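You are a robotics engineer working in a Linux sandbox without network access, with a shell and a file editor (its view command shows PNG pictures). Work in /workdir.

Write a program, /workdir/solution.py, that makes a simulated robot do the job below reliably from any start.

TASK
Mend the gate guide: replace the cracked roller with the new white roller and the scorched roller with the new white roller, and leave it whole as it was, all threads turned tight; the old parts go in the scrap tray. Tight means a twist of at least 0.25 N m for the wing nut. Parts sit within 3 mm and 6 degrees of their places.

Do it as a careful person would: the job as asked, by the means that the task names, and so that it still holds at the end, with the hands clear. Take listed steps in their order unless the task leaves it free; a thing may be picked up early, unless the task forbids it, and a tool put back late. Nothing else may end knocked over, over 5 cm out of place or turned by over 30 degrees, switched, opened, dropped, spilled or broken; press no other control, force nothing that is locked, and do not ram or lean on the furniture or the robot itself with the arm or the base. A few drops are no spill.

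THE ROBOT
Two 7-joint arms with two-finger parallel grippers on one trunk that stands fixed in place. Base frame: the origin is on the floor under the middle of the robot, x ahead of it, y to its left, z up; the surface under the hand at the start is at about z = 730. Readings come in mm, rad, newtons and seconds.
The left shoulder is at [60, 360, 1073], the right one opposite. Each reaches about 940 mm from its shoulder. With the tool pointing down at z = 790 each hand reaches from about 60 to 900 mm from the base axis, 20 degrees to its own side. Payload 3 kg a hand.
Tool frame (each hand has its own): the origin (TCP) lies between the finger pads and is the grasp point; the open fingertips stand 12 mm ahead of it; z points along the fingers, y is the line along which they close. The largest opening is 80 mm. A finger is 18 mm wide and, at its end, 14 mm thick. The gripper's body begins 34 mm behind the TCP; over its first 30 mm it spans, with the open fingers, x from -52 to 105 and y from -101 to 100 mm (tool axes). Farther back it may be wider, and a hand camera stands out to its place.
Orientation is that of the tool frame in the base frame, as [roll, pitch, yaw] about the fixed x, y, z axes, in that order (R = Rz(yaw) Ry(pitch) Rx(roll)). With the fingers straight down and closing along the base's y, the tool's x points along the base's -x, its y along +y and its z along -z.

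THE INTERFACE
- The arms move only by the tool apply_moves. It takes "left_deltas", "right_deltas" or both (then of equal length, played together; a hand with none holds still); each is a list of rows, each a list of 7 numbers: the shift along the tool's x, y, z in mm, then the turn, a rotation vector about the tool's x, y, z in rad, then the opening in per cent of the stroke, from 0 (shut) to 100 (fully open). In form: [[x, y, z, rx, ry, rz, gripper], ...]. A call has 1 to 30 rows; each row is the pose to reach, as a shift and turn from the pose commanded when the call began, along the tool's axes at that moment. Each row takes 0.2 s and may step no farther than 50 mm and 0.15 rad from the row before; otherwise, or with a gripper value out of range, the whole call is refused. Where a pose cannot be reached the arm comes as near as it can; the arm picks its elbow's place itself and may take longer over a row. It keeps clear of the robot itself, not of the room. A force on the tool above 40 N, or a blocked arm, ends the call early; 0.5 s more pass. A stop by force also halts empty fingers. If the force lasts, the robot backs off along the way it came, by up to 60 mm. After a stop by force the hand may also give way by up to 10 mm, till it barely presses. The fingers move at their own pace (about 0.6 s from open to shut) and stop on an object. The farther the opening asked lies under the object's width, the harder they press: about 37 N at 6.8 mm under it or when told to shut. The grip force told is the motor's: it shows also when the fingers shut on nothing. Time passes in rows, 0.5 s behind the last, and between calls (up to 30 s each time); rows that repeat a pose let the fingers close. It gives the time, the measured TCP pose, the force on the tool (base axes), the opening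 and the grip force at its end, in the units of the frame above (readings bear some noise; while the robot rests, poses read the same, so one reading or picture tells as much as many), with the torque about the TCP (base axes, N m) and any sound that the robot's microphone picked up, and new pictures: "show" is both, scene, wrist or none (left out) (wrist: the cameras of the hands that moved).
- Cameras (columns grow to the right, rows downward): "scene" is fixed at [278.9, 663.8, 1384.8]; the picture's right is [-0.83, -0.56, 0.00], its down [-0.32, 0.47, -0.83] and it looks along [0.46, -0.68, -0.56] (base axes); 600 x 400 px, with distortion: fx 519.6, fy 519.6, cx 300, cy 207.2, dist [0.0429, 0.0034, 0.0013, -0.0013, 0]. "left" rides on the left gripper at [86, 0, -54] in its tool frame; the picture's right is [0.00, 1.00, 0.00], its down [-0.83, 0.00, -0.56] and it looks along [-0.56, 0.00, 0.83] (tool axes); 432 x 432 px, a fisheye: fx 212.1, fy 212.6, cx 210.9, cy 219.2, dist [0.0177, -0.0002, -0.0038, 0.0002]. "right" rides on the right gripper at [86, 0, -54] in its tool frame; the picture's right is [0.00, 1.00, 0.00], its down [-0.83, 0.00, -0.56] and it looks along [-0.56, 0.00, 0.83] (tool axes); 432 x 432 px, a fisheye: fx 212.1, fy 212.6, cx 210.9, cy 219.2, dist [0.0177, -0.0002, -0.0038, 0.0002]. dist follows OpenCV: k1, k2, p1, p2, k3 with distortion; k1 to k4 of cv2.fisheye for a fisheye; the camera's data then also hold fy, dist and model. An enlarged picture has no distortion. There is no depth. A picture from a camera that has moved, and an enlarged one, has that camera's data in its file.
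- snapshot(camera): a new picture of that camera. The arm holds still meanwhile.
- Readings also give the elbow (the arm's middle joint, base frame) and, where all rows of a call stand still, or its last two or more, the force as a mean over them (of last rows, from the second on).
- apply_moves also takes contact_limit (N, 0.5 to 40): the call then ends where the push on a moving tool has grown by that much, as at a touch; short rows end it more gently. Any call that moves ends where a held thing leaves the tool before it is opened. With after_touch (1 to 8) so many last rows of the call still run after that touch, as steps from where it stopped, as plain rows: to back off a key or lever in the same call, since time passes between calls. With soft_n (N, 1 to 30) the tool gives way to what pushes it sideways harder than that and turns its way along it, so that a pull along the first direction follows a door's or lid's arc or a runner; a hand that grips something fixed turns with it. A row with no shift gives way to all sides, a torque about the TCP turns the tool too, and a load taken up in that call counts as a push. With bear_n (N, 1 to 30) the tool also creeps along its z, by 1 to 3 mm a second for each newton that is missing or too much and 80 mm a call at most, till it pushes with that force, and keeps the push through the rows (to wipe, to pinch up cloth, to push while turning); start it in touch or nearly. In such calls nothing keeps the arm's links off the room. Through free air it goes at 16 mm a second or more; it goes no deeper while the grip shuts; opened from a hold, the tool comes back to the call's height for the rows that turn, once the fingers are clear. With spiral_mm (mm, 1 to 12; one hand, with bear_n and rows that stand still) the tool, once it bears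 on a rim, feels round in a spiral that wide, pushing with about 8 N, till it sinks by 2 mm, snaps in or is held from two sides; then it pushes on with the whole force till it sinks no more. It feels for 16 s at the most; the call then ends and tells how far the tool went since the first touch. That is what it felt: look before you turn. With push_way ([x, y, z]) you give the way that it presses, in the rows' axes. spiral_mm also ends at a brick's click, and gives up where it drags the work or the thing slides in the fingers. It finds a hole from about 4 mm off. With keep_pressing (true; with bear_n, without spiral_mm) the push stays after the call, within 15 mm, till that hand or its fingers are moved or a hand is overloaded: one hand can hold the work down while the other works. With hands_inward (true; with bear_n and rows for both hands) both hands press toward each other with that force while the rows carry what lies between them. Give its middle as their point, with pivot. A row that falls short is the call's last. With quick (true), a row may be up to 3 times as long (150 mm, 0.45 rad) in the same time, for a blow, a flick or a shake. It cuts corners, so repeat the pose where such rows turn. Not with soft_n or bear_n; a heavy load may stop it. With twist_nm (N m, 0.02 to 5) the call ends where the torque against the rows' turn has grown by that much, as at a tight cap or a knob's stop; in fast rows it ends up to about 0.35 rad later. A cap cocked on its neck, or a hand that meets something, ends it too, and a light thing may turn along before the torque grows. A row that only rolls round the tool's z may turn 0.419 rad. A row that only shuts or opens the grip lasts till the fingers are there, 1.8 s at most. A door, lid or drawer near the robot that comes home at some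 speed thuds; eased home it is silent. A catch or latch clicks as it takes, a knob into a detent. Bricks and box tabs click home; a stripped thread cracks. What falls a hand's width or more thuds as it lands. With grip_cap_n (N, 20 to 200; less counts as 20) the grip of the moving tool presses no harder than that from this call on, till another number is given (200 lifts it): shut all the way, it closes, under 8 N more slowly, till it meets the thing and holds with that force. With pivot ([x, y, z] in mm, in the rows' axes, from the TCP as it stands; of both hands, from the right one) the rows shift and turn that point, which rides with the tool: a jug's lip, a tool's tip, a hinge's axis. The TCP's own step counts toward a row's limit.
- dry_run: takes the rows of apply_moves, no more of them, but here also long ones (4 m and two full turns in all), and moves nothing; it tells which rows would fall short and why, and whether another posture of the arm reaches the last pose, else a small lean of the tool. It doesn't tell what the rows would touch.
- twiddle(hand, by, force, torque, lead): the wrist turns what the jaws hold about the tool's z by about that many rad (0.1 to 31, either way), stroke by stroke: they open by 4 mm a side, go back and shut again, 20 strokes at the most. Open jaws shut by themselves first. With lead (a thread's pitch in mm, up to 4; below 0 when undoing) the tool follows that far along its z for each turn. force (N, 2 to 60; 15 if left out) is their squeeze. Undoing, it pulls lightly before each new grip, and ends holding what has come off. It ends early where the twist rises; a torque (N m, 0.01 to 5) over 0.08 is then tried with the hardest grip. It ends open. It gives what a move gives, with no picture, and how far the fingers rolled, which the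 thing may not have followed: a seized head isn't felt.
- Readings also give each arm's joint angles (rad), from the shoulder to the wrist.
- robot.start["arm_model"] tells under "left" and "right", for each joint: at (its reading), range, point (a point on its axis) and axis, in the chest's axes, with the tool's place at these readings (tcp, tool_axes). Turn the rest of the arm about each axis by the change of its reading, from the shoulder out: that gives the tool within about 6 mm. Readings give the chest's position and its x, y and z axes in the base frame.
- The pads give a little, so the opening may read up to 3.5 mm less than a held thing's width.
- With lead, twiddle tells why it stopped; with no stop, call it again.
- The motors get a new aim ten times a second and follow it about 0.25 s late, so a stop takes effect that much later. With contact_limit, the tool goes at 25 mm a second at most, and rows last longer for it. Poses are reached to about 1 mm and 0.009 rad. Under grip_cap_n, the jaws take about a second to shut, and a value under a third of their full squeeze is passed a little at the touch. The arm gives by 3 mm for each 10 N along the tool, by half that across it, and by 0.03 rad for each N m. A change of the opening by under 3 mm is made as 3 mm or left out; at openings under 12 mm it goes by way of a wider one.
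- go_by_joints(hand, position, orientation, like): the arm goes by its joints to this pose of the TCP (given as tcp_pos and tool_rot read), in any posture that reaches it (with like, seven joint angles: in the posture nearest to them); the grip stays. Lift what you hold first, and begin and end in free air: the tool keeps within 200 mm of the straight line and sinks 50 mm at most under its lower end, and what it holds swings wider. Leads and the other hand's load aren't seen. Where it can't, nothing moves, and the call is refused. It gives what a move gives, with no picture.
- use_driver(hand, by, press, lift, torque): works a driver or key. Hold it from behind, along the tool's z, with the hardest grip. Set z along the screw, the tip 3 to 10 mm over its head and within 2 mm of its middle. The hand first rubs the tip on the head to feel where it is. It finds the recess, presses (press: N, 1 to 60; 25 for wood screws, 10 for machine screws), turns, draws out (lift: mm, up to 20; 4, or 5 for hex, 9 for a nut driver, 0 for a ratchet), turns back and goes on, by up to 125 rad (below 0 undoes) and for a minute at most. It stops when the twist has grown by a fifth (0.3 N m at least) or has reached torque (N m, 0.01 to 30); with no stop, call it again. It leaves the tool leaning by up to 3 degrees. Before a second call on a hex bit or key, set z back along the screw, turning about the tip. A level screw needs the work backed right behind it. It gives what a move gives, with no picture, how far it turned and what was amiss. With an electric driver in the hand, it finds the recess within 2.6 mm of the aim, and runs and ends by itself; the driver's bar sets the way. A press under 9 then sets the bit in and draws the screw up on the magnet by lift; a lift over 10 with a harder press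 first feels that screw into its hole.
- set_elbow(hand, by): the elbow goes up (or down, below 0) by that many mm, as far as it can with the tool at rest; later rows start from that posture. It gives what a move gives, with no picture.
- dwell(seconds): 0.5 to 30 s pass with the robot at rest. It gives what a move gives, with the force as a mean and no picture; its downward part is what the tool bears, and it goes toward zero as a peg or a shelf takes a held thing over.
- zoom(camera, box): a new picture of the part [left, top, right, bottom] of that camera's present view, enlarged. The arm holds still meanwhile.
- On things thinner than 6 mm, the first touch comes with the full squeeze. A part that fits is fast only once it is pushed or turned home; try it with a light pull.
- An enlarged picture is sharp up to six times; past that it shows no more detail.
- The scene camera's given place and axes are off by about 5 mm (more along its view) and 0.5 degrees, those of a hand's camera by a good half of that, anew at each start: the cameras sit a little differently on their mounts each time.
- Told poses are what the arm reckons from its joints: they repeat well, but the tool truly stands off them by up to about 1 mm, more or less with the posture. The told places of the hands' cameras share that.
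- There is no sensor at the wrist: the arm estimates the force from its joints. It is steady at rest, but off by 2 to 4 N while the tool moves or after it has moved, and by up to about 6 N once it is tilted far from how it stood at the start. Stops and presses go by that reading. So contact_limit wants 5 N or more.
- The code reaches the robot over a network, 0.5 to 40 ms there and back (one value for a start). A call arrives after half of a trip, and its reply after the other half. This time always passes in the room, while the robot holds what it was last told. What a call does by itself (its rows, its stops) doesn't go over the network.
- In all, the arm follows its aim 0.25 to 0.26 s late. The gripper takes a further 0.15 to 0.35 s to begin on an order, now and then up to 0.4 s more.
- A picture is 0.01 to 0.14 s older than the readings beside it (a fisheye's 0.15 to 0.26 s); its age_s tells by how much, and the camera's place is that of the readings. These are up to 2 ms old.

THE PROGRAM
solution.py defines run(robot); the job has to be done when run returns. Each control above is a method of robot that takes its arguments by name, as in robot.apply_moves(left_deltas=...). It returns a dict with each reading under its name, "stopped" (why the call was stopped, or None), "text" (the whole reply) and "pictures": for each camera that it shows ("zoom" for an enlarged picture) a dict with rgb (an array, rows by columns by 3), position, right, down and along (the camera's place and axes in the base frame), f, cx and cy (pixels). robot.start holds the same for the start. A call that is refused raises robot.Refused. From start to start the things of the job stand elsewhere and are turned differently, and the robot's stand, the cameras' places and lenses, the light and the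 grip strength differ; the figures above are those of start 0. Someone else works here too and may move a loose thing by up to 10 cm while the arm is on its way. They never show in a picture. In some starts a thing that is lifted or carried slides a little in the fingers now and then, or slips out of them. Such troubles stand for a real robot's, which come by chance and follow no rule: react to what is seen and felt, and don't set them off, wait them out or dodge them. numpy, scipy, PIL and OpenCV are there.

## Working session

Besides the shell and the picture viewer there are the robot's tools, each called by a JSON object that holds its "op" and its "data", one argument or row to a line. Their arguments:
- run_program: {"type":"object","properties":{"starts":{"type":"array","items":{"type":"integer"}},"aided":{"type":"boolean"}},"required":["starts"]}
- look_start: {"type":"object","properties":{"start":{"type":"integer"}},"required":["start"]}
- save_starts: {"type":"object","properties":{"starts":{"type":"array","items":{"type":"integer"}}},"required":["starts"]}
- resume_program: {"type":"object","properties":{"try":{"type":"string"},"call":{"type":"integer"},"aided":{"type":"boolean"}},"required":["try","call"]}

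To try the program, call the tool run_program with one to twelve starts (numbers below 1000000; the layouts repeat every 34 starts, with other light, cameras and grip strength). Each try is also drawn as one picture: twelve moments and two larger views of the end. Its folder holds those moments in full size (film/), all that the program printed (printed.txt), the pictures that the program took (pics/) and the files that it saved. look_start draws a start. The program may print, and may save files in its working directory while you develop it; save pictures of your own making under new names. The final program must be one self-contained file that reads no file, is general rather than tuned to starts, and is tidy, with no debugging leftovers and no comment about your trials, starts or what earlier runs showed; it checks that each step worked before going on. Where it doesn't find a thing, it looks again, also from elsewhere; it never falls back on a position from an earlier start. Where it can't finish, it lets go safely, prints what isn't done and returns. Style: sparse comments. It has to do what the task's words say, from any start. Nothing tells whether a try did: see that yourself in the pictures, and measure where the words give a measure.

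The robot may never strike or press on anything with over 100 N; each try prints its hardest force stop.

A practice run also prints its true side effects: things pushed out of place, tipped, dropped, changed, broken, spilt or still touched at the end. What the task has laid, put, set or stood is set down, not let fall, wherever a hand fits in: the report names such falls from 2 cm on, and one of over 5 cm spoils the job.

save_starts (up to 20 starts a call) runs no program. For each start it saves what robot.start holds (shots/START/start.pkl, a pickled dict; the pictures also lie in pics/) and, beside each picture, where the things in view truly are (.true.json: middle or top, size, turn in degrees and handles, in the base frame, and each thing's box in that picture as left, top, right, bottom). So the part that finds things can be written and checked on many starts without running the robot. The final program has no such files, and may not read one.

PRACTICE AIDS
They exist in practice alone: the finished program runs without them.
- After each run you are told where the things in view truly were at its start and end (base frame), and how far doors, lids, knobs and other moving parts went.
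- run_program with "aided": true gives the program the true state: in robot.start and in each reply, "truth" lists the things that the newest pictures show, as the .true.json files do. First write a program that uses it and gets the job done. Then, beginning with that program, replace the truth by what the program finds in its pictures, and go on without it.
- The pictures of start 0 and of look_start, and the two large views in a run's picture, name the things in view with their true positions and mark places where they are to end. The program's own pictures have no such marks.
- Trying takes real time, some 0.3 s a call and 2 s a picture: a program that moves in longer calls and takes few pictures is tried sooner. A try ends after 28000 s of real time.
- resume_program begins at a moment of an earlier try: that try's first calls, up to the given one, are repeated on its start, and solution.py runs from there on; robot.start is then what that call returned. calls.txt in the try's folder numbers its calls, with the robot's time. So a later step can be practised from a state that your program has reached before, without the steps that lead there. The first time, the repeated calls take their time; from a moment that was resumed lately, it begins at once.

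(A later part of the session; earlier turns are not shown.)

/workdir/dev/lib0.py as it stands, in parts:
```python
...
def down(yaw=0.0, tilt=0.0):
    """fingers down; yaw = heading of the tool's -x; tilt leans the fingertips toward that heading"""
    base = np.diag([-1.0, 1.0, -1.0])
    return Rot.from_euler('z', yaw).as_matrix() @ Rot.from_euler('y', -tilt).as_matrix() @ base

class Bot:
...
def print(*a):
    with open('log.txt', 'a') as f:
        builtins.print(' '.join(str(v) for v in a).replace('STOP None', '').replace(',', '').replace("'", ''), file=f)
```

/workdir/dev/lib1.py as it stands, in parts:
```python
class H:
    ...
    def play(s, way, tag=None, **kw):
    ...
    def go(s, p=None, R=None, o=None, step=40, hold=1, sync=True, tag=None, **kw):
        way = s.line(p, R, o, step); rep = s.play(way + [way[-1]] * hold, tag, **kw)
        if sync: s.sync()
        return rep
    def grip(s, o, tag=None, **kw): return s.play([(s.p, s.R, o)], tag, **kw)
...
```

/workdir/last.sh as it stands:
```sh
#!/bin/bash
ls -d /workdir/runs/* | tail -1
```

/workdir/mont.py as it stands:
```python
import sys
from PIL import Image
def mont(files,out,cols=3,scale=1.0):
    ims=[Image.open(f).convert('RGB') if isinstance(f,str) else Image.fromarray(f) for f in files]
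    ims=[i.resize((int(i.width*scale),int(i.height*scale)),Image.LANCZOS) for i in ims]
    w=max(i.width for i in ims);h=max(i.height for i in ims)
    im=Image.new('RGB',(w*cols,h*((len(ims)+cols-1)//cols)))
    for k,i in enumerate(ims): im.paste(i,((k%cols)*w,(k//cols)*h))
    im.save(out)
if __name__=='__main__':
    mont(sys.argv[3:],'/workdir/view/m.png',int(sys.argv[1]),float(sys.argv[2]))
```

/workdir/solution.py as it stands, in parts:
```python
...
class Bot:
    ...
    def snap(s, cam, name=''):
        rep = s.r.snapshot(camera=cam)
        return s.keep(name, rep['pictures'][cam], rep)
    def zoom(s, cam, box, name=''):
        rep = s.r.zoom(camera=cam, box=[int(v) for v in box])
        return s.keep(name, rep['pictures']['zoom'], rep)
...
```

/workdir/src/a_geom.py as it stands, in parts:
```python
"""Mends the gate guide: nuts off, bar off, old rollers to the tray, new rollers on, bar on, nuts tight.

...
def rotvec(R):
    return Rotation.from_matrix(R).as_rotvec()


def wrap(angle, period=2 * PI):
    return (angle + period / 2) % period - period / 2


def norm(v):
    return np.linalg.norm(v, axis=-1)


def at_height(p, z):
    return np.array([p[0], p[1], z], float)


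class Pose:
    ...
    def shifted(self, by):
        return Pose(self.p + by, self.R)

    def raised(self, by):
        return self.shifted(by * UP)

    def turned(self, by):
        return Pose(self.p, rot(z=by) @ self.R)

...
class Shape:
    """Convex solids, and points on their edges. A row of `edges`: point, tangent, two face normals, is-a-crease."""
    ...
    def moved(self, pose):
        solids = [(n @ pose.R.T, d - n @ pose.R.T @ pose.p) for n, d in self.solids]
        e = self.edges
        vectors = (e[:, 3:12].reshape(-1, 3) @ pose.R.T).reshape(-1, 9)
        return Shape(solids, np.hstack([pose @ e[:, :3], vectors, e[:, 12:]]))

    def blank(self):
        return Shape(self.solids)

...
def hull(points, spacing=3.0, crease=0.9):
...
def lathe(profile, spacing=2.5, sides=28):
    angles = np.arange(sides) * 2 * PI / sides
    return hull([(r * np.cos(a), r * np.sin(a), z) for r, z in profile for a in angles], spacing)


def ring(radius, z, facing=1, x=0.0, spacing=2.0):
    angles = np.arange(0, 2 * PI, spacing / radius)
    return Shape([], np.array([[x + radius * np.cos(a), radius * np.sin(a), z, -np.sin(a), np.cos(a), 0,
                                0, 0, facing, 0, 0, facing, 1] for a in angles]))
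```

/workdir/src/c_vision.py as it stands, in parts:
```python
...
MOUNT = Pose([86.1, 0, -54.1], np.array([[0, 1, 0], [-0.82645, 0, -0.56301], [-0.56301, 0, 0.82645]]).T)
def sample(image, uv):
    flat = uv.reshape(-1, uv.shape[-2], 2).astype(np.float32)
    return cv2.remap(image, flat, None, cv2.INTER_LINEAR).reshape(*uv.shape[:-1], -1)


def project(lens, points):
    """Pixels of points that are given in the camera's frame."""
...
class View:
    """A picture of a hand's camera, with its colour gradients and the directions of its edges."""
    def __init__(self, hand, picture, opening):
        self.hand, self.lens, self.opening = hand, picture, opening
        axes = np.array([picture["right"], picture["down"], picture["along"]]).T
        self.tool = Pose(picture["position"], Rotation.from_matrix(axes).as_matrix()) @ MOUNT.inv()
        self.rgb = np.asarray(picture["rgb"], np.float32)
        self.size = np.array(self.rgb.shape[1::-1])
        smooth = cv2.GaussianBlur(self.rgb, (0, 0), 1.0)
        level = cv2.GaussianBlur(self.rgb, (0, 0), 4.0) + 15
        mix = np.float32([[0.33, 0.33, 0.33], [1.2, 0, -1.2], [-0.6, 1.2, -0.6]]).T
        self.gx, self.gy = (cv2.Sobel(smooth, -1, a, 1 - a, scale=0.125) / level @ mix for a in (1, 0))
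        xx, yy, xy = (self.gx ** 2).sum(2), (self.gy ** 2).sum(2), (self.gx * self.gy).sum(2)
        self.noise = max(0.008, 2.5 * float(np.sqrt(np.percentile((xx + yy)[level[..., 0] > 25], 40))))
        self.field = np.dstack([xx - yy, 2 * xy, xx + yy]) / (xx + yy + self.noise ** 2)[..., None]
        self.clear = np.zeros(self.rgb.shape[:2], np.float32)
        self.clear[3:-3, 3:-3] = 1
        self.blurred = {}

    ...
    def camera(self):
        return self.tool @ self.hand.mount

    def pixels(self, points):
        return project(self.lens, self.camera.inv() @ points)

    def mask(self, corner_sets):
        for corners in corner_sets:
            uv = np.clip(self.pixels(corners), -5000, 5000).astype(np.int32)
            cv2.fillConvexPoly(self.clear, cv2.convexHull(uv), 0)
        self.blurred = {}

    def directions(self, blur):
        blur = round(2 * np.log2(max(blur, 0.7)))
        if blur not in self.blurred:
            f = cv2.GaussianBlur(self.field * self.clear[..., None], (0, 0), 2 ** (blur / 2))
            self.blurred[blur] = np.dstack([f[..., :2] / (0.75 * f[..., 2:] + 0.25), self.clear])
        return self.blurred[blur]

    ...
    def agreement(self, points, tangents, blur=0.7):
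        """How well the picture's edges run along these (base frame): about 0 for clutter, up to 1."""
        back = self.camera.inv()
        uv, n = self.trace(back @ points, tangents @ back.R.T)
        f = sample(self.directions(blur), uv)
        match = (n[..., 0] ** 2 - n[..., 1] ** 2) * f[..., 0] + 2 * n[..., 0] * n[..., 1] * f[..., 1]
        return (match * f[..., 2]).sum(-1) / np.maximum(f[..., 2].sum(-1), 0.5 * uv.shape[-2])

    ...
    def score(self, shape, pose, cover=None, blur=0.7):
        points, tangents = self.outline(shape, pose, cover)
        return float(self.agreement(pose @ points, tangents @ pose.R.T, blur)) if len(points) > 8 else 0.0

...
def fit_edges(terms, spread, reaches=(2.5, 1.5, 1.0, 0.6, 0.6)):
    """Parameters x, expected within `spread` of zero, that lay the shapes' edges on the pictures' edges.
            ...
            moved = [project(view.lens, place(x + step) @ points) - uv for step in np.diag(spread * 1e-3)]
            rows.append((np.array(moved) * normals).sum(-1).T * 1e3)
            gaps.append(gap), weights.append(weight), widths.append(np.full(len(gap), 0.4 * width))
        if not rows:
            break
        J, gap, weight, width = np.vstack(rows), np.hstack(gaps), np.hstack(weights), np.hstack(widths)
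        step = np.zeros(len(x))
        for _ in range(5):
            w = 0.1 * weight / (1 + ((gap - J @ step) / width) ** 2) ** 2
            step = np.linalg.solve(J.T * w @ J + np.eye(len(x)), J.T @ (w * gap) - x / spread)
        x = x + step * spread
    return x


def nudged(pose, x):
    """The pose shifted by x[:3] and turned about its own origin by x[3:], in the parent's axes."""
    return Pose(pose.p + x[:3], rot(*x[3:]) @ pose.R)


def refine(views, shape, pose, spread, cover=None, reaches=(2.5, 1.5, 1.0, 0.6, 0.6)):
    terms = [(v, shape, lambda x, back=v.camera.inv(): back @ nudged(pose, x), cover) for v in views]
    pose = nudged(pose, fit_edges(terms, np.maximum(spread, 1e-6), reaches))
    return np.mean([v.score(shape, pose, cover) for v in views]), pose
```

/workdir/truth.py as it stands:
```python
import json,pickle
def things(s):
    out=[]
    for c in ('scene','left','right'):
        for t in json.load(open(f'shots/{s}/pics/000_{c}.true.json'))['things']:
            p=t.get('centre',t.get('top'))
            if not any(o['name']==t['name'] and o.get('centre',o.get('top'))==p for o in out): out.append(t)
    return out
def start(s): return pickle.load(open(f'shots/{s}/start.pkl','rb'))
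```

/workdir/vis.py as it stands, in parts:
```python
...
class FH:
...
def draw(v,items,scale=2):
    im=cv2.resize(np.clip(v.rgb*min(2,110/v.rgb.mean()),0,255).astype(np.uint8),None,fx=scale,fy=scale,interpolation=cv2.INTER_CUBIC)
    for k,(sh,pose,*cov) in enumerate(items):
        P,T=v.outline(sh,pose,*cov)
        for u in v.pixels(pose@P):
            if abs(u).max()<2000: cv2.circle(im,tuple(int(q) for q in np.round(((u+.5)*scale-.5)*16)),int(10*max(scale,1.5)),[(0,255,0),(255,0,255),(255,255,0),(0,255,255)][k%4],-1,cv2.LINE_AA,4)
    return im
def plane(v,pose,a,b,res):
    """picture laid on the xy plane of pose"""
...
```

```bash
cd /workdir; cat > dev/m1.py <<'E'
exec(open('vis.py').read())
out=[];cal={}
for s in (0,10,29,15):
    S=pickle.load(open(f'runs/010_start{s}/shots.pkl','rb'))
    g=[t for t in S[0]['rep']['truth'] if t['name']=='guide bracket'][0]
    G=Pose([*g['centre'][:2],742],rot(z=np.radians(g['yaw'])))
    h=FH();V=[View(h,x['pic'],80) for x in S]
    for H in (20,21,22,23,24):
        sh=box((-95,95),(-40,40),(0,H))+box((-80,80),(-16,16),(80,90))
        for px in POST_X: sh=sh+ROLLER.blank().moved(Pose([px,0,26]))+box((px-25,px+25),(-10,10),(90,114)).blank()
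        h.mount=MOUNT
        terms=[(v,sh,lambda x,v=v:(v.tool@nudged(MOUNT,x[:6])).inv()@nudged(G,x[6:]),None) for v in V[:4]]
        x=fit_edges(terms,[3,3,3,.006,.006,.006,2,2,2,1e-6,1e-6,.02],(6,5,4,3,2,1.5,1,.6,.6))
        h.mount=nudged(MOUNT,x[:6]);G2=nudged(G,x[6:])
        print(s,H,x[:3],np.degrees(x[3:6]),x[6:9],np.round([v.score(sh,G2) for v in V[:4]],3))
        if H==22: cal[s]=(x[:6],G2.p,G2.R); out+=[draw(v,[(sh,G2)],1.4) for v in V[:2]][s%2:][:1]
pickle.dump(cal,open('dev/cal.pkl','wb'))
mont(out[:3],'view/m.png',3)
E
python3 dev/m1.py
```

```text
0 20 [-0.27 -2.82 -0.61] [0.07 0.11 0.07] [-0.28  0.2  -0.27] [0.89 0.89 0.93 0.84]
0 21 [-0.19 -2.82 -0.81] [0.05 0.1  0.08] [-0.24  0.18 -0.36] [0.9  0.89 0.93 0.85]
0 22 [-0.25 -2.61 -0.62] [0.15 0.13 0.08] [-0.21  0.21 -0.27] [0.89 0.89 0.93 0.85]
0 23 [-0.29 -2.48 -0.61] [0.2  0.16 0.08] [-0.15  0.2  -0.27] [0.89 0.88 0.92 0.85]
0 24 [-0.31 -2.43 -0.65] [0.23 0.18 0.08] [-0.12  0.19 -0.28] [0.88 0.88 0.9  0.85]
10 20 [-1.11  1.73 -1.02] [-0.02 -0.07 -0.01] [-1.18 -0.48 -0.44] [0.88 0.92 0.94 0.84]
10 21 [-0.95  1.69 -1.18] [-0.04 -0.1  -0.01] [-1.14 -0.47 -0.52] [0.89 0.92 0.94 0.84]
10 22 [-1.04  1.68 -1.2 ] [-0.01 -0.05 -0.03] [-1.1  -0.44 -0.53] [0.87 0.91 0.93 0.84]
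10 23 [-0.99  1.66 -1.23] [ 0.01 -0.05 -0.05] [-1.05 -0.39 -0.54] [0.87 0.9  0.92 0.84]
10 24 [-0.89  1.63 -1.29] [ 0.02 -0.07 -0.07] [-1.   -0.31 -0.56] [0.86 0.89 0.91 0.83]
29 20 [ 0.16 -0.13  2.92] [-0.   -0.03 -0.05] [-0.92 -0.09  1.34] [0.88 0.89 0.92 0.84]
29 21 [ 0.4  -0.13  2.71] [-0.   -0.03 -0.06] [-0.94  0.15  1.23] [0.88 0.89 0.92 0.84]
29 22 [ 0.41 -0.02  2.63] [ 0.02 -0.   -0.04] [-0.9   0.19  1.19] [0.88 0.89 0.91 0.84]
29 23 [ 0.4  -0.    2.63] [ 0.02  0.02 -0.03] [-0.84  0.17  1.18] [0.87 0.89 0.91 0.84]
29 24 [ 0.46 -0.04  2.62] [-0.01  0.   -0.03] [-0.78  0.13  1.17] [0.86 0.88 0.9  0.84]
15 20 [ 5.36 -2.03 -3.42] [-0.07  0.1  -0.03] [ 0.67 -1.26 -1.53] [0.88 0.93 0.93 0.83]
15 21 [ 5.22 -1.94 -3.44] [-0.01  0.13 -0.04] [ 0.68 -1.19 -1.54] [0.89 0.92 0.92 0.83]
15 22 [ 5.16 -1.82 -3.43] [ 0.05  0.15 -0.04] [ 0.7  -1.13 -1.54] [0.88 0.92 0.92 0.83]
15 23 [ 5.16 -1.73 -3.43] [ 0.09  0.15 -0.04] [ 0.73 -1.08 -1.54] [0.87 0.91 0.9  0.83]
15 24 [ 5.23 -1.65 -3.4 ] [ 0.14  0.14 -0.05] [ 0.76 -1.04 -1.53] [0.86 0.9  0.88 0.82]
```

View /workdir/view/m.png

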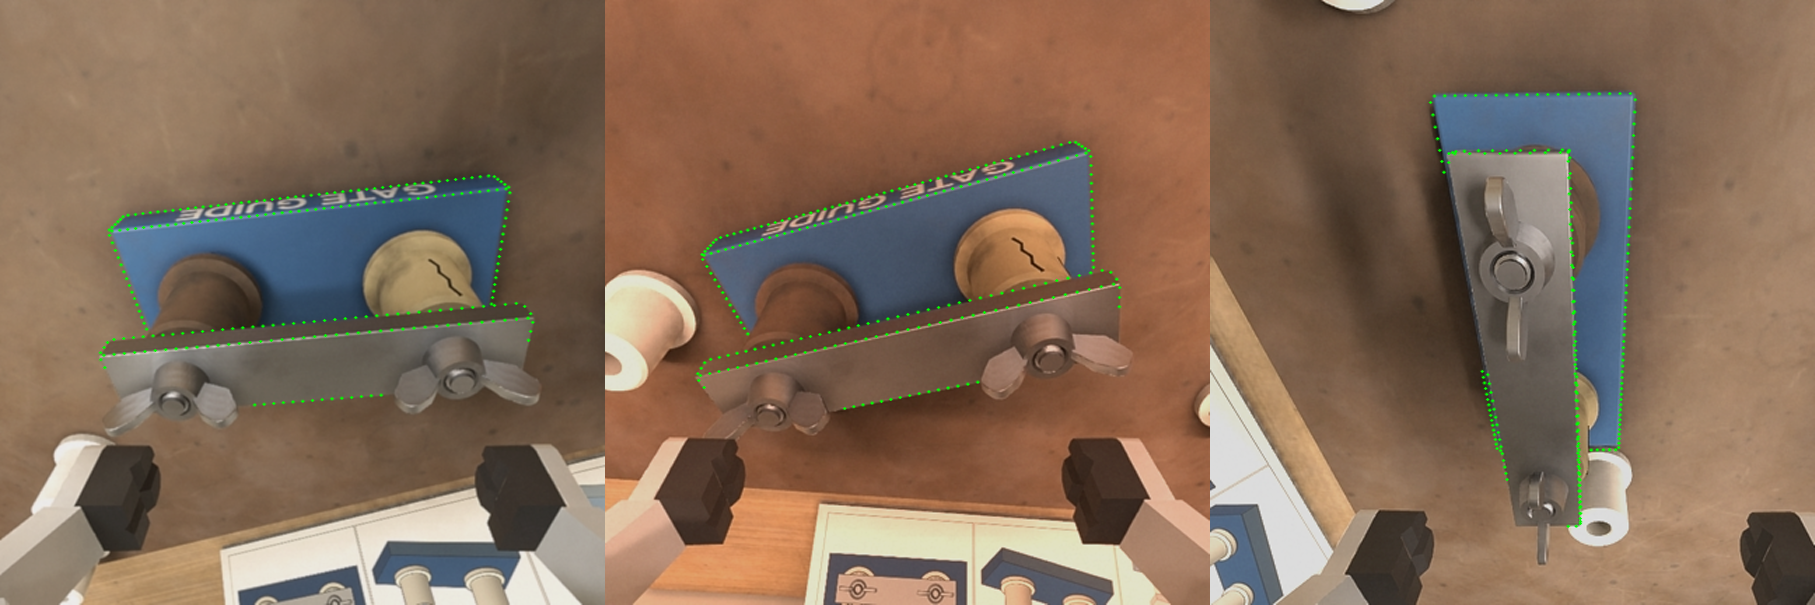

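```bash
cd /workdir; sed -i 's/w = 0.1 \* weight/w = 0.5 * weight/' src/c_vision.py; cat > dev/m2.py <<'E'
exec(open('vis.py').read())
out=[];cal={}
for s in (0,10,29,15):
    S=pickle.load(open(f'runs/010_start{s}/shots.pkl','rb'))
    g=[t for t in S[0]['rep']['truth'] if t['name']=='guide bracket'][0]
    G=Pose([*g['centre'][:2],742],rot(z=np.radians(g['yaw'])))
    h=FH();V=[View(h,x['pic'],80) for x in S]
    sh=box((-95,95),(-40,40),(0,21.3))+box((-80,80),(-16,16),(80,90))
    for px in POST_X: sh=sh+ROLLER.blank().moved(Pose([px,0,26]))+box((px-25,px+25),(-10,10),(90,114)).blank()
    terms=[(v,sh,lambda x,v=v:(v.tool@nudged(MOUNT,x[:6])).inv()@nudged(G,x[6:]),None) for v in V[:4]]
    x=fit_edges(terms,[3,3,3,.006,.006,.006,2,2,.1,1e-6,1e-6,.02],(6,5,4,3,2,1.5,1,.6,.6))
    h.mount=nudged(MOUNT,x[:6]);G2=nudged(G,x[6:])
    print(s,x[:3],np.degrees(x[3:6]),x[6:9],np.round([v.score(sh,G2) for v in V[:4]],3))
    cal[s]=(x[:6],G2.p,G2.R)
    if s in (10,15):
        out.append(plane(V[6],G2@Pose([-52,-1.6,90],rot(x=PI/2)),(-30,30),(-10,30),0.1))
        out.append(plane(V[4],V[4].tool@Pose([9,0,0],np.array([[0,1,0],[0,0,1],[1,0,0.]]).T),(0,72),(-33,15),0.12))
        out.append(plane(V[1],G2@Pose([52,0,102]),(-30,30),(-20,20),0.1))
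pickle.dump(cal,open('dev/cal.pkl','wb'))
mont(out,'view/m.png',3)
E
python3 dev/m2.py
```

```text
0 [-0.49 -2.91 -1.3 ] [0.01 0.22 0.09] [-0.25  0.17 -0.  ] [0.9  0.89 0.93 0.85]
10 [-0.85  1.87 -1.77] [-0.03 -0.12  0.09] [-1.12 -0.49 -0.  ] [0.88 0.91 0.94 0.85]
29 [ 0.45 -0.15  4.01] [ 0.03 -0.04 -0.13] [-0.95  0.17  0.  ] [0.88 0.89 0.92 0.84]
15 [ 5.49 -2.16 -5.13] [-0.09  0.07 -0.06] [ 0.73 -1.2  -0.01] [0.88 0.92 0.93 0.84]
```

View /workdir/view/m.png

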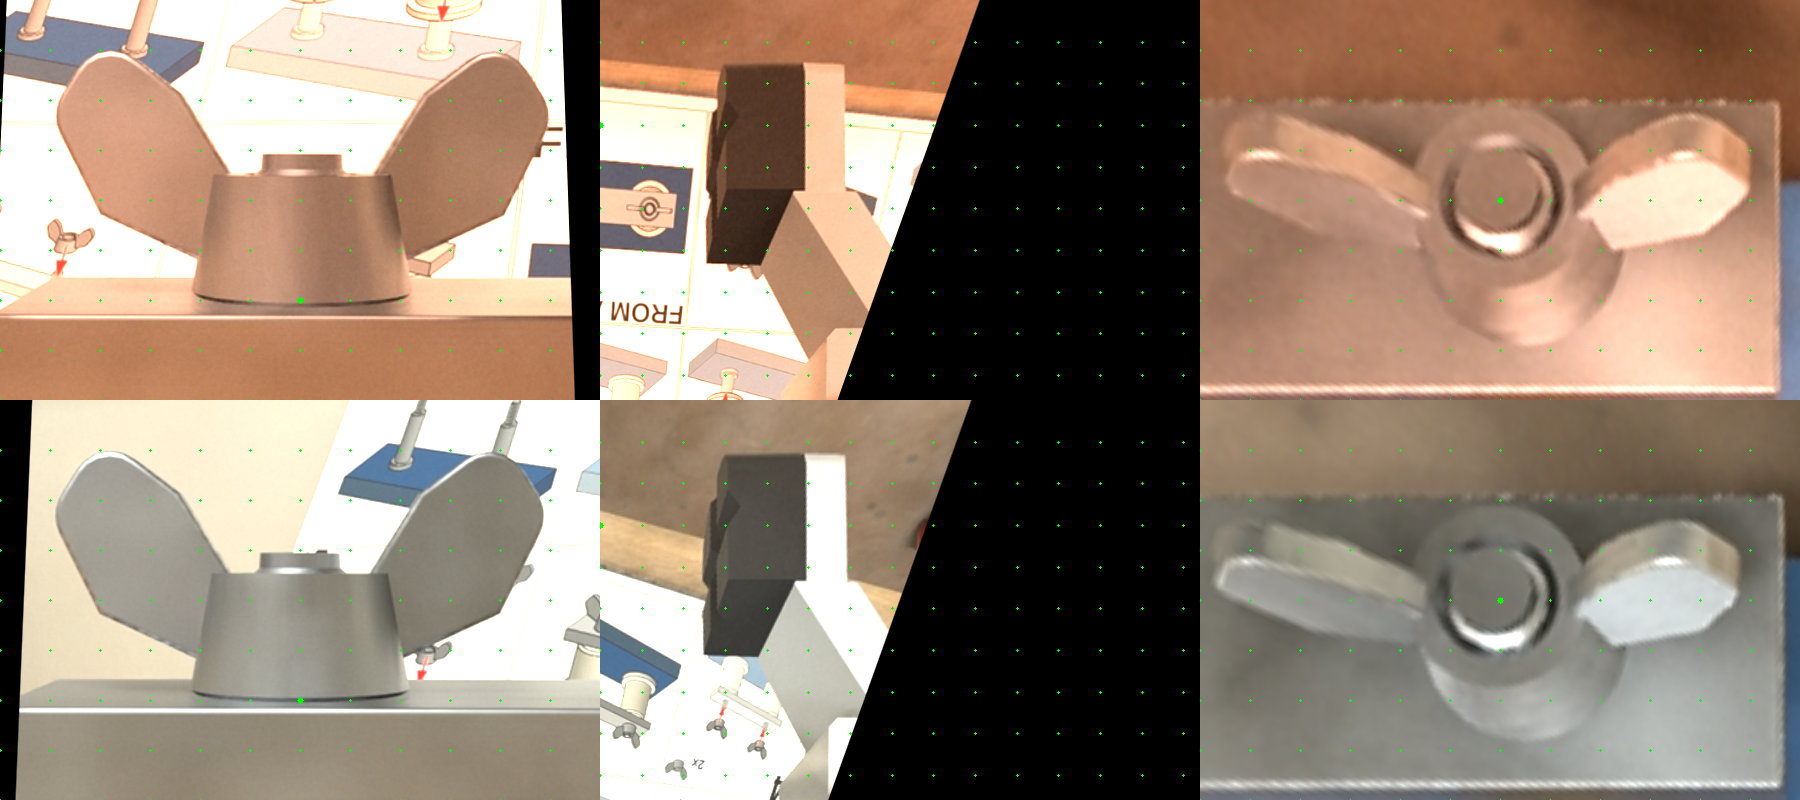

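```bash
cd /workdir; sed -n '205,213p' runs/008_start0/calls.txt; cat > dev/e9.py <<'E'
def run(robot):
    b = Bot(robot); L = H(b, 'left'); d = np.radians
    xy = np.array([739.9, 112.9]); az = d(-20)
    lean = Rot.from_rotvec(d(8) * np.array([np.sin(az), -np.cos(az), 0])).as_matrix()
    def roll(z0, z1, a0, a1, o, st=0.41):
        n = int(np.ceil(abs(a1 - a0) / st))
        return [(np.array([*xy, z0 + (z1 - z0) * k / n]), lean @ down(a0 + (a1 - a0) * k / n), o) for k in range(1, n + 1)]
    def say(tag, rep):
        print(tag, rep['time_s'], round(np.degrees(rep['left_tool_rot'][2]) % 360 - 180, 1), rep['left_tcp_pos'][2], 'F', rep['left_wrist_force'], 'Mz', rep['left_moment'][2], 'w', rep['left_gripper_width'], [(t['centre'], t['yaw'], t['tilt']) for t in rep['truth'] if t['name'] in ('wing nut', 'guide bracket') and t['centre'][2] > 780], [l for l in rep['text'].split('\n') if not l.startswith(('left', 'right', 'chest', 'time_s', 'stopped'))])
    say('open', L.grip(25, show='wrist'))
    a0, a1 = d(-108), d(72); z = 858.5
    say('lean', L.go([*xy, z], lean @ down(a1), sync=False, show='wrist'))
    for i in range(16):
        z1 = max(849, z - 0.75)
        rep = L.play(roll(z, z1, a1, a0, 25, 0.41 if i < 11 else 0.105), twist_nm=0.5, show='wrist'); z = z1
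        say('turn', rep)
        if rep['stopped']: break
        L.play([(L.p, L.R, 60)] + roll(z, z, a0, a1, 60) + [(L.p, lean @ down(a1), 25)])
    for k in range(14):
        a = np.arctan2(*(-(lean.T @ L.R)[1::-1, 0]))
        say('more', L.play(roll(z, z, a, a - 0.04, 25), show='wrist'))
E
cat dev/lib0.py dev/lib1.py dev/e9.py > solution.py
```

```text
205 360.5 s apply_moves
206 362.6 s apply_moves
207 365.6 s apply_moves
208 366.5 s apply_moves
209 366.5 s zoom
210 368.0 s apply_moves
211 370.1 s apply_moves
212 373.9 s apply_moves
213 376.0 s apply_moves
```

{"op": "resume_program", "data": {
  "try": "runs/008_start0",
  "call": 210,
  "aided": true
}}

```text
start 0: the program ran to its end; ended at 461 s after 41 calls; force stops 0; side effects: guide nut0 is still touched; picture: runs/011_start0/film.png
truly, at the start (base frame, mm): guide bracket middle [724.0, 63.0, 794.0], turned -108.0 degrees; white roller middle [805.0, -160.0, 768.0], turned -67.0 degrees; white roller middle [899.0, -249.0, 768.0], turned -64.0 degrees; bridge bar middle [724.0, 63.0, 827.0], turned -108.0 degrees; wing nut middle [740.0, 113.0, 844.0], turned -108.0 degrees; wing nut middle [708.0, 14.0, 844.0], turned -108.0 degrees; cracked roller middle [740.0, 113.0, 794.0], turned -108.0 degrees; scorched roller middle [708.0, 14.0, 794.0], turned -108.0 degrees; scrap tray top [840.0, 306.0, 746.0], turned -91.0 degrees
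truly, at the end (base frame, mm): guide bracket middle [715.0, 66.0, 794.0], turned -118.0 degrees; white roller middle [739.0, 112.0, 794.0], turned -57.0 degrees; white roller middle [889.0, -235.0, 768.0], turned -69.0 degrees; bridge bar middle [714.0, 65.0, 827.0], turned -118.0 degrees; wing nut middle [739.0, 111.0, 844.0], turned 20.0 degrees; wing nut middle [611.0, 130.0, 754.0], turned -9.0 degrees; cracked roller middle [830.0, 345.0, 772.0], turned -6.0 degrees; scorched roller middle [831.0, 270.0, 772.0], turned -1.0 degrees; scrap tray top [840.0, 306.0, 746.0], turned -91.0 degrees; brown job board middle [753.0, 38.0, 736.0], turned -91.0 degrees; scrap tray middle [840.0, 306.0, 756.0], turned -91.0 degrees; cloth middle [602.0, -511.0, 741.0], its own corners [[629.0, -551.0, 731.0], [663.0, -452.0, 731.0], [526.0, -430.0, 731.0], [537.0, -571.0, 733.0]], 54% lying open; leaflet middle [1078.0, 60.0, 863.0], turned -90.0 degrees
```

```bash
cd /workdir; sed 's/\.0\b//g' $(./last.sh)/log.txt | tr -d '[]()'
```

```text
open 369.3 72.1 854.8 F -0.3 1.4 -1 Mz 0.12 w 25 724 64 794 -108 0 740 113 853 71 0 
lean 370.4 72.1 858.9 F -0.5 2.8 -0.6 Mz 0.07 w 25 724 64 794 -108 0 740 113 853 71 0 
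turn 372.6 -108.5 858.2 F 1.3 1.6 1.3 Mz 0.06 w 25.2 724 64 794 -108 0 740 113 852 -65 0 
turn 378.5 -108.6 858 F 2.7 1.8 1.3 Mz 0.02 w 25.6 724 64 794 -108 0 740 113 852 116 0 
turn 384.4 -108.2 857.2 F 2.8 2.4 1.4 Mz 0.16 w 24.8 724 64 794 -108 0 740 113 851 -64 0 
turn 390.2 -108.7 856.3 F 2.3 2 2.4 Mz -0.09 w 25 724 64 794 -108 0 740 113 850 115 0 
turn 396.6 -108.2 855.8 F 0.9 1.5 -0.4 Mz -0.11 w 25.2 724 63 794 -108 0 740 113 850 -64 0 
turn 402.6 -108.3 854.8 F 1.9 3 1.3 Mz -0.06 w 25.2 724 63 794 -108 0 740 113 849 115 0 
turn 409 -108.1 853.7 F 0.9 1.5 1.2 Mz -0.01 w 25.2 724 63 794 -108 0 740 113 848 -67 0 
turn 414.9 -108.6 853.3 F 2.3 2.5 -1.8 Mz 0.04 w 25.4 724 63 794 -108 0 740 113 847 115 0 
turn 420.7 -108.6 852.5 F 4.2 2.3 -2.9 Mz 0.07 w 25 724 63 794 -108 0 740 113 847 -64 0 
turn 426.6 -108.2 852 F 1.5 1.8 -1.5 Mz 0 w 25.2 724 63 794 -108 0 740 113 846 115 0 
turn 432.4 -108.8 851.2 F 1.6 2.7 0 Mz 0 w 25.2 724 63 794 -108 0 740 113 845 -66 0 
turn 442.7 -108 850.5 F 1.6 2 -0.2 Mz -0.06 w 24.8 724 63 794 -108 0 740 113 844 116 0 
stopped stopped in row 13 left hand: the torque grew by the amount asked; the commanded pose is now the measured one
turn 449.7 0.6 850.5 F 1.7 2.8 -0.9 Mz 0.1 w 25.8 724 63 794 -108 0 740 113 844 47 0 
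more 450.4 -1.6 850.4 F -0.5 2.1 2.6 Mz 0.34 w 26.9 724 63 794 -108 0 740 113 844 46 0 
more 451.1 -3.5 850.4 F 2.2 1.8 2.9 Mz 0.59 w 27.1 724 63 794 -108 0 740 113 844 45 0 
more 452.4 -5.8 850.5 F 1.8 1.4 2.5 Mz 0.56 w 27.3 724 63 794 -108 0 740 113 844 43 0 
more 453.1 -7.7 850.5 F 1.3 0.5 2.9 Mz 0.8 w 27.3 724 63 794 -108 0 740 113 844 41 0 
more 453.9 -9.7 850.5 F 1.4 0.9 3.1 Mz 0.68 w 27.5 724 63 794 -108 0 740 113 844 40 0 
more 454.6 -12 850.6 F 1.1 0.1 3.2 Mz 0.93 w 27.5 724 63 794 -108 0 740 113 844 38 0 
more 455.3 -14.3 850.6 F 0.9 0.8 3.3 Mz 0.85 w 27.5 724 63 794 -108 0 740 113 844 36 0 
more 456.1 -16.4 850.7 F 1 0.9 2.7 Mz 0.96 w 27.9 724 63 794 -108 0 740 113 844 34 0 
more 456.8 -18.4 850.7 F 1.3 0.6 1.7 Mz 1.06 w 28.1 724 63 794 -108 0 740 113 844 33 0 
more 458.1 -21.5 850.8 F 1.3 0.9 2.8 Mz 0.79 w 28.6 724 63 794 -109 0 740 112 844 30 0 
more 458.8 -24.1 850.7 F -2.7 1 2.9 Mz 0.78 w 27.3 719 63 794 -113 0 739 111 844 26 0 
more 459.5 -25.5 850.7 F -2.7 0.1 3.7 Mz 1.06 w 27.7 719 63 794 -113 0 739 111 844 26 0 
more 460.2 -28.6 850.8 F -0.6 0.2 3.4 Mz 0.74 w 27.5 716 65 794 -116 0 739 112 844 22 0 
more 460.9 -30.8 850.7 F -1.7 1 5.3 Mz 0.8 w 27.7 715 66 794 -118 0 739 111 844 20 0 
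```

```bash
cd /workdir; cat > dev/m3.py <<'E'
exec(open('vis.py').read())
cal=pickle.load(open('dev/cal.pkl','rb'));h=FH();h.mount=nudged(MOUNT,cal[0][0]);G=Pose(*cal[0][1:])
S=pickle.load(open('runs/007_start0/shots.pkl','rb'))
V={}
for x in S: V.setdefault(x['name'],[]).append(View(h,x['pic'],80))
BASE=box((-95,95),(-40,40),(0,21.3))
sc,G=refine(V['bare'],BASE,G,[2,2,.1,0,0,.02]);print(sc,G.p,np.degrees(G.yaw))
def side(v,o):
    d=v.camera.p-o; a=np.arctan2(d[1],d[0]); return Pose(o,rot(z=a+PI/2)@rot(x=PI/2))
out=[plane(V['post side'][0],side(V['post side'][0],G@[-52,0,0]),(-20,20),(10,110),0.15)]
out.append(plane(V['old'][0],side(V['old'][0],G@[-52,0,26]),(-30,30),(-30,70),0.15))
S3=pickle.load(open('runs/003_start0/shots.pkl','rb'));v=View(h,S3[2]['pic'],80)
out[1]=plane(v,side(v,G@[-52,0,26]),(-30,30),(-30,70),0.15)
out.append(np.vstack([plane(V['old'][0],G@Pose([-52,0,78]),(-25,25),(-25,25),0.15),plane(V['bar hole'][0],Pose([609.5,51,752]),(-10,10),(-10,10),0.06)]))
v=V['bar held'][0]
out.append(plane(View(h,pickle.load(open('shots/0/start.pkl','rb'))['pictures']['left'],80),Pose([840,306,770],rot(z=np.radians(-1))),(-100,80),(-100,100),0.3))
from PIL import Image
Image.fromarray(np.hstack([o[:666] for o in out])).save('view/m.png')
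E
python3 dev/m3.py
```

```text
0.8150195529233492 [723.98  63.73 741.98] -107.49687044040812
```

View /workdir/view/m.png

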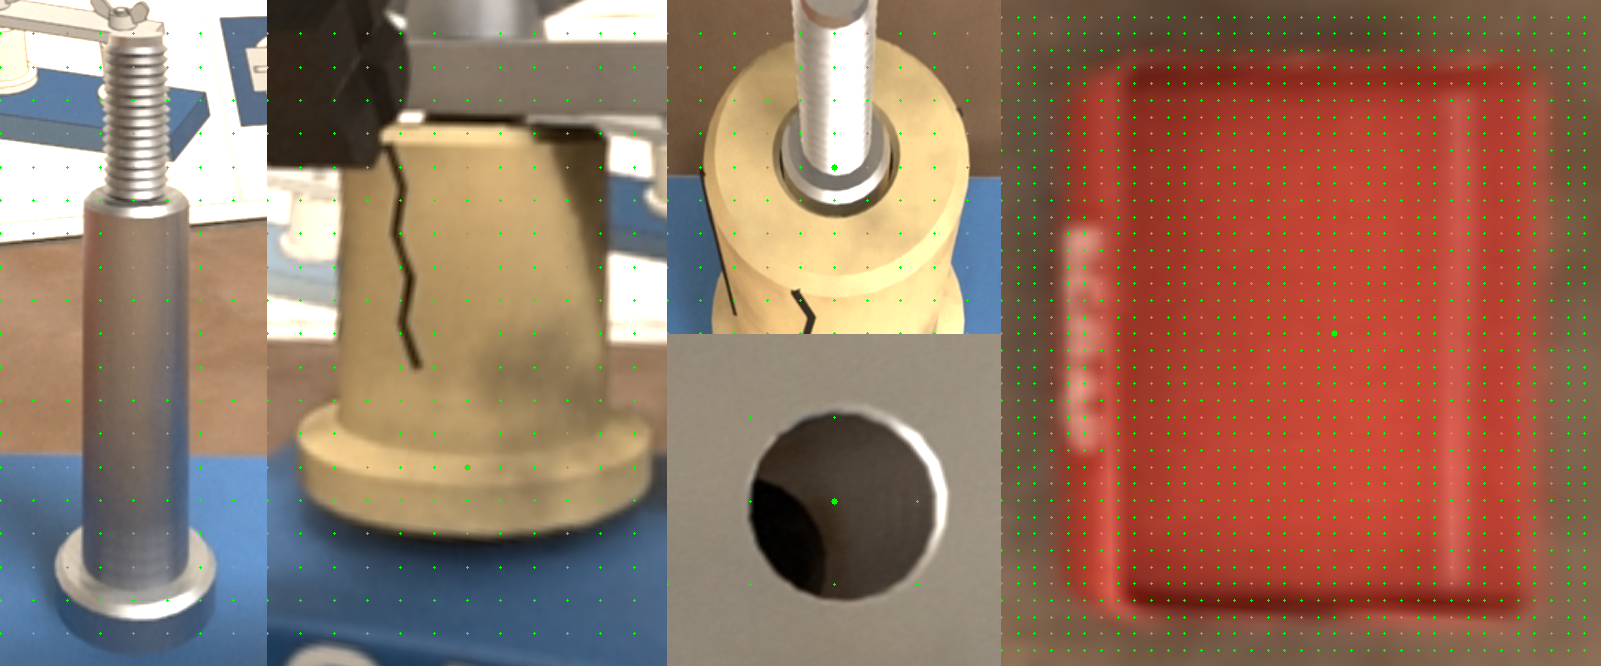

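```bash
cd /workdir; cat > src/b_shapes.py <<'E'

# ---------------------------------------------------------------- the things, each with its origin under its middle

BOARD_TOP, BOARD_THICK, BOARD_HALF = 742.0, 12.0, np.array([200.0, 430.0])
POST_X = (-52.0, 52.0)
BASE_TOP, ROLLER_SEAT, BAR_SEAT, NUT_SEAT, STUD_TOP = 21.3, 26.0, 80.0, 90.0, 104.0
THREAD_PITCH, THREAD_LENGTH = 1.5, 9.3
TRAY_FLOOR = 4.0

BOARD = box((-200, 200), (-430, 430), (-BOARD_THICK, 0), 12)
TRAY = hull([(a * x, b * y, z) for a in (-1, 1) for b in (-1, 1) for x, y, z in ((82, 62, 0), (84, 64, 28))], 6)
BRACKET = box((-95, 95), (-40, 40), (0, BASE_TOP))
BAR = box((-80, 80), (-16, 16), (0, 10), 3)
for post_x in POST_X:
    BAR += ring(5.8, 10, x=post_x, spacing=1.2)
    for piece in ([(12, BASE_TOP), (12, 25.5)], [(8, 26), (8, 79), (6.8, 80)], [(4.7, 80), (4.7, 102), (3.9, STUD_TOP)]):
        BRACKET += lathe(piece).moved(Pose([post_x, 0, 0]))
ROLLER = lathe([(26, 0), (26, 6), (20, 8)]) + lathe([(20, 8), (20, 50), (18, 52)]) + ring(8.9, 52) + ring(8.9, 0, -1)
WING = [(9.5, 3.8), (19.8, 8.3), (24.4, 17.8), (23.8, 20.3), (22.3, 22.8), (20.5, 23.9), (18.6, 24), (16.9, 23.5),
        (12, 19.7), (7.3, 12)]
NUT = lathe([(11, 0), (9, 12)], 1.3) + ring(5.7, 12, spacing=1.0) + ring(5.7, 0, -1, spacing=1.0)
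for wing_side in (-1, 1):
    NUT += hull([(wing_side * x, y, z) for x, z in WING for y in (-1.7, 1.7)], 1.6, 1.3)


def fingers(opening):
    pad = box((-9, 9), (0, 9.8), (-7.2, 7.9), 1.2) + box((-9, 9), (9.8, 14.5), (-7.2, 7.9), 1.2)
    link = hull([(x, y, z) for x in (-9.2, 9.2) for y, z in ((8, -7.3), (15, -7.3), (15, -24), (27, -24), (15, -36), (27, -36))])
    finger = (pad + link.blank()).moved(Pose([0, opening / 2, 0]))
    return finger + finger.moved(Pose(R=rot(z=PI))) + box((-22, 22), (-102, 102), (-90, -34)).blank()


def hand_boxes(opening):
    """Lower and upper corners of the fingers, the gripper's body, its camera and the wrist, in the tool's frame."""
    y = opening / 2
    return np.array([[(-9, y, -8), (9, y + 15, 9)], [(-9, -y - 15, -8), (9, -y, 9)],
                     [(-10, y + 8, -34), (10, y + 27, -10)], [(-10, -y - 27, -34), (10, -y - 8, -10)],
                     [(-24, -101, -60), (24, 101, -34)], [(-34, -103, -100), (34, 103, -52)],
                     [(68, -20, -100), (108, 20, -42)], [(-62, -62, -260), (62, 62, -100)]], float)


class Thing:
    """What is known of one thing. `period` is the turn about its axis after which it looks the same."""
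    shape, half, height, period = None, (0, 0), 0, PI

    def __init__(self, name, pose):
        self.name, self.pose = name, pose

    @property
    def middle(self):
        return self.pose @ (self.height / 2 * UP)

    @property
    def radius(self):
        return float(np.hypot(self.half[0], self.height / 2))

    def gap_to(self, points):
        """Level distance from its footprint."""
        if self.pose.tilt > 0.3 or not self.period:
            return norm(points[..., :2] - self.middle[:2]) - (self.radius if self.pose.tilt > 0.3 else self.half[0])
        return norm(np.maximum(np.abs((self.pose.inv() @ points)[..., :2]) - self.half, 0))


class Bracket(Thing):
    shape, half, height = BRACKET, (95, 40), STUD_TOP


class Tray(Thing):
    shape, half, height = TRAY, (85, 65), 28.0


class Part(Thing):
    """A part of the guide. `seat` is its place in the bracket's frame; it is gripped across its y axis."""
    width, grip_height = 0, 0

    def __init__(self, name, pose, seat=None):
        super().__init__(name, pose)
        self.seat, self.mounted = seat, seat is not None


class Roller(Part):
    shape, half, height, period, width, grip_height = ROLLER, (26, 26), 52.0, 0, 39.5, 48.0


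class Bar(Part):
    shape, half, height, width, grip_height = BAR, (80, 16), 10.0, 31.8, 13.0


class Nut(Part):
    shape, half, height, width, grip_height = NUT, (25, 11), 24.0, 19.5, 14.0

E
cat >> src/c_vision.py <<'E'

def grid(centre, reach, step):
    a, b = (np.arange(-(r // step), r // step + 1) * step for r in np.broadcast_to(reach, 2))
    return np.stack(np.meshgrid(a, b, [0.0]), -1).reshape(-1, 3) + centre


def search(views, shape, postures, spots, step, cover=None, keep=4):
    """The likeliest poses of a shape, out of each posture shifted to each spot."""
    tiles, tile_of = np.unique(np.round((spots - spots.mean(0)) / max(50, 20 * step)), axis=0, return_inverse=True)
    found = []
    for tile in range(len(tiles)):
        here = spots[tile_of.ravel() == tile]
        centre = here.mean(0)
        for posture in postures:
            scores = []
            for view in views:
                points, tangents = view.outline(shape, posture.shifted(centre), cover, 110)
                if len(points) > 8:
                    blur = 0.45 * step * view.lens["f"] / norm(centre + posture.p - view.camera.p)
                    scores.append(view.agreement(posture @ points + here[:, None], tangents @ posture.R.T, blur))
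            if scores:
                total = np.max(scores, 0) + np.mean(scores, 0)
                found.append((total.max(), posture.shifted(here[total.argmax()])))
    return [pose for _, pose in sorted(found, key=lambda f: -f[0])[:keep]]


def best_fit(views, shape, poses, spread, step, cover=None):
    reaches = (1.5 * step, step, 0.6 * step, 0.3 * step, 0.3 * step)
    return max((refine(views, shape, pose, spread, cover, reaches) for pose in poses), key=lambda f: f[0], default=(0, None))

E
python3 - <<'E'
s=open('/workdir/src/c_vision.py').read()
a=s.index("    def mask(self, corner_sets):"); b=s.index("    def directions(self")
s=s[:a]+'''    def mask_hand(self):
        y = self.opening / 2
        pieces = [[(x, s * (y + b), z) for x in (-10, 10) for b, z in outline] for s in (-1, 1)
                  for outline in (((-1, 9), (15.5, 9), (-1, -8), (15.5, -8)), ((7, -7), (16, -7), (29, -24), (12, -40), (29, -40)))]
        pieces += [[(x, b, z) for x, z in ((-22, -33), (24, -33), (40, -100)) for b in (a, a + 26)] for a in range(-104, 104, 26)]
        for corners in pieces:
            uv = np.clip(self.pixels(self.tool @ np.array(corners)), -5000, 5000).astype(np.int32)
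            cv2.fillConvexPoly(self.clear, cv2.convexHull(uv), 0)
        if self.lens.get("model") == "fisheye":
            v, u = np.indices(self.clear.shape)
            self.clear[np.hypot(u - self.lens["cx"], v - self.lens["cy"]) > 1.08 * self.lens["f"]] = 0

    def colours(self, points):
        """Logarithm of the colour at each point; NaN where it isn't in view."""
        uv = np.clip(self.pixels(points), -9999, 9999)
        return np.where(sample(self.clear, uv) > 0.9, np.log(sample(self.rgb, uv) + 8), np.nan)

'''+s[b:]
s=s.replace("        self.size = np.array(self.rgb.shape[1::-1])\n","")
open('/workdir/src/c_vision.py','w').write(s)
E
cat > src/d_hand.py <<'E'

# ---------------------------------------------------------------- the hands

DOWN = np.diag([-1.0, 1.0, -1.0])
WRIST_BACK, WRIST_ASIDE, EASY_STRETCH, FULL_STRETCH = 207.0, 88.0, 698.0, 709.0
STROKE = 80.0


class Trouble(Exception):
    pass


def tool_axes(heading, pitch=0.0):
    """Fingers down with the camera behind them as seen along `heading`; `pitch` swings the fingertips forward."""
    return rot(z=heading) @ rot(y=-pitch) @ DOWN


class Hand:
    def __init__(self, robot, name):
        self.robot, self.name, self.mount = robot, name, MOUNT
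        start = robot.start
        self.shoulder = np.add(start["chest position"], start["arm_model"][name]["point"][0])
        self.side = np.sign(self.shoulder[1])
        self.lens = start["pictures"][name]
        self.home = Pose([430, 470 * self.side, 1040], DOWN)
        self.read(start)
        self.aim, self.opening, self.settled = self.pose, self.width, True
        self.load, self.load_pose, self.bracket = None, None, None

    def read(self, reply):
        position, angles, self.width, moment = (reply[f"{self.name}_{k}"] for k in ("tcp_pos", "tool_rot", "gripper_width", "moment"))
        self.pose, self.twist = Pose(position, Rotation.from_euler("xyz", angles).as_matrix()), moment[2]

    def bearing(self, p):
        return np.arctan2(p[1] - self.shoulder[1], p[0] - self.shoulder[0])

    def stretch(self, tool):
        """The least distance from shoulder to wrist that this pose needs."""
        reach = tool.p - WRIST_BACK * tool.R[:, 2] - self.shoulder
        along = reach @ tool.R[:, 2]
        return np.hypot(along, np.sqrt(max(reach @ reach - along ** 2, 0)) - WRIST_ASIDE)

    def lean_into_reach(self, tool, pivot, limit=FULL_STRETCH):
        """The pose leant about the pivot toward the shoulder no more than the arm needs, and that angle."""
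        bearing = self.bearing(pivot)
        for angle in np.arange(0, 0.4, 0.01):
            R = rot(angle * np.sin(bearing), -angle * np.cos(bearing))
            leant = Pose(pivot + R @ (tool.p - pivot), R @ tool.R)
            if self.stretch(leant) <= limit:
                break
        return leant, angle

    def attitude(self, tool):
        """Lean (two numbers) and heading, the latter counted on from the middle of the last joint's range."""
        axis = np.cross(-UP, tool.R[:, 2])
        lean = axis / max(norm(axis), 1e-9) * np.arctan2(norm(axis), -tool.R[2, 2])
        middle = self.bearing(tool.p) - self.side * PI / 4
        return np.array([*lean[:2], middle + wrap(Pose(R=rot(*lean).T @ tool.R @ DOWN).yaw - middle)])

    def line(self, start, goal, step=42.0):
        """Waypoints that start and end gently."""
        a, b = self.attitude(start), self.attitude(goal)
        rows = max(norm(goal.p - start.p) / step, norm(b - a) / 0.135)
        if rows < 1e-3:
            return []
        pace = np.array([0.4] + [1] * int(np.ceil(max(rows - 1.2, 0))) + [0.6, 0.2] if step > 10 else [1] * int(np.ceil(rows)))
        way = []
        for t in np.cumsum(pace) / pace.sum():
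            x, y, heading = a + (b - a) * t
            way.append((Pose(start.p + (goal.p - start.p) * t, rot(x, y) @ tool_axes(heading)), self.opening))
        return way

    def rows(self, way):
        back, rows, last = self.aim.inv(), [], np.zeros(3)
        for pose, opening in way:
            step = back @ pose
            turn = rotvec(step.R)
            last = min(turn, turn * (1 - 2 * PI / max(norm(turn), 1e-9)), key=lambda v: norm(v - last))
            rows.append([float(v) for v in (*step.p, *last, np.clip(100 * opening / STROKE, 0, 100))])
        return {self.name + "_deltas": rows}

    def play(self, way, **options):
        """Runs (pose, opening) waypoints; False if the robot stopped on the way."""
        for k in range(0, len(way), 30):
            part = way[k:k + 30]
            reply = self.robot.apply_moves(**self.rows(part), **options)
            self.read(reply)
            (self.aim, self.opening), self.settled = part[-1], False
            error = self.aim.inv() @ self.pose
            if norm(rotvec(error.R)) > 0.04 or reply["stopped"] and "line" not in reply["stopped"]:
                self.aim = self.pose
            elif norm(error.p) > 4 or reply["stopped"]:
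                self.aim = Pose(self.pose.p, self.aim.R)
            if reply["stopped"]:
                return False
        return True

    def move(self, *goals, step=42.0, settle=False, **options):
        way = [w for a, b in zip((self.aim, *goals), goals) for w in self.line(a, b, step)]
        done = self.play(way + way[-1:] * (3 if settle else 0), **options)
        self.settled = self.settled or bool(settle and done and way)
        return done

    def lower(self, goal, pause_at):
        """Straight down till a touch, with the arm's sideways lag taken out on the way. Gives the height left."""
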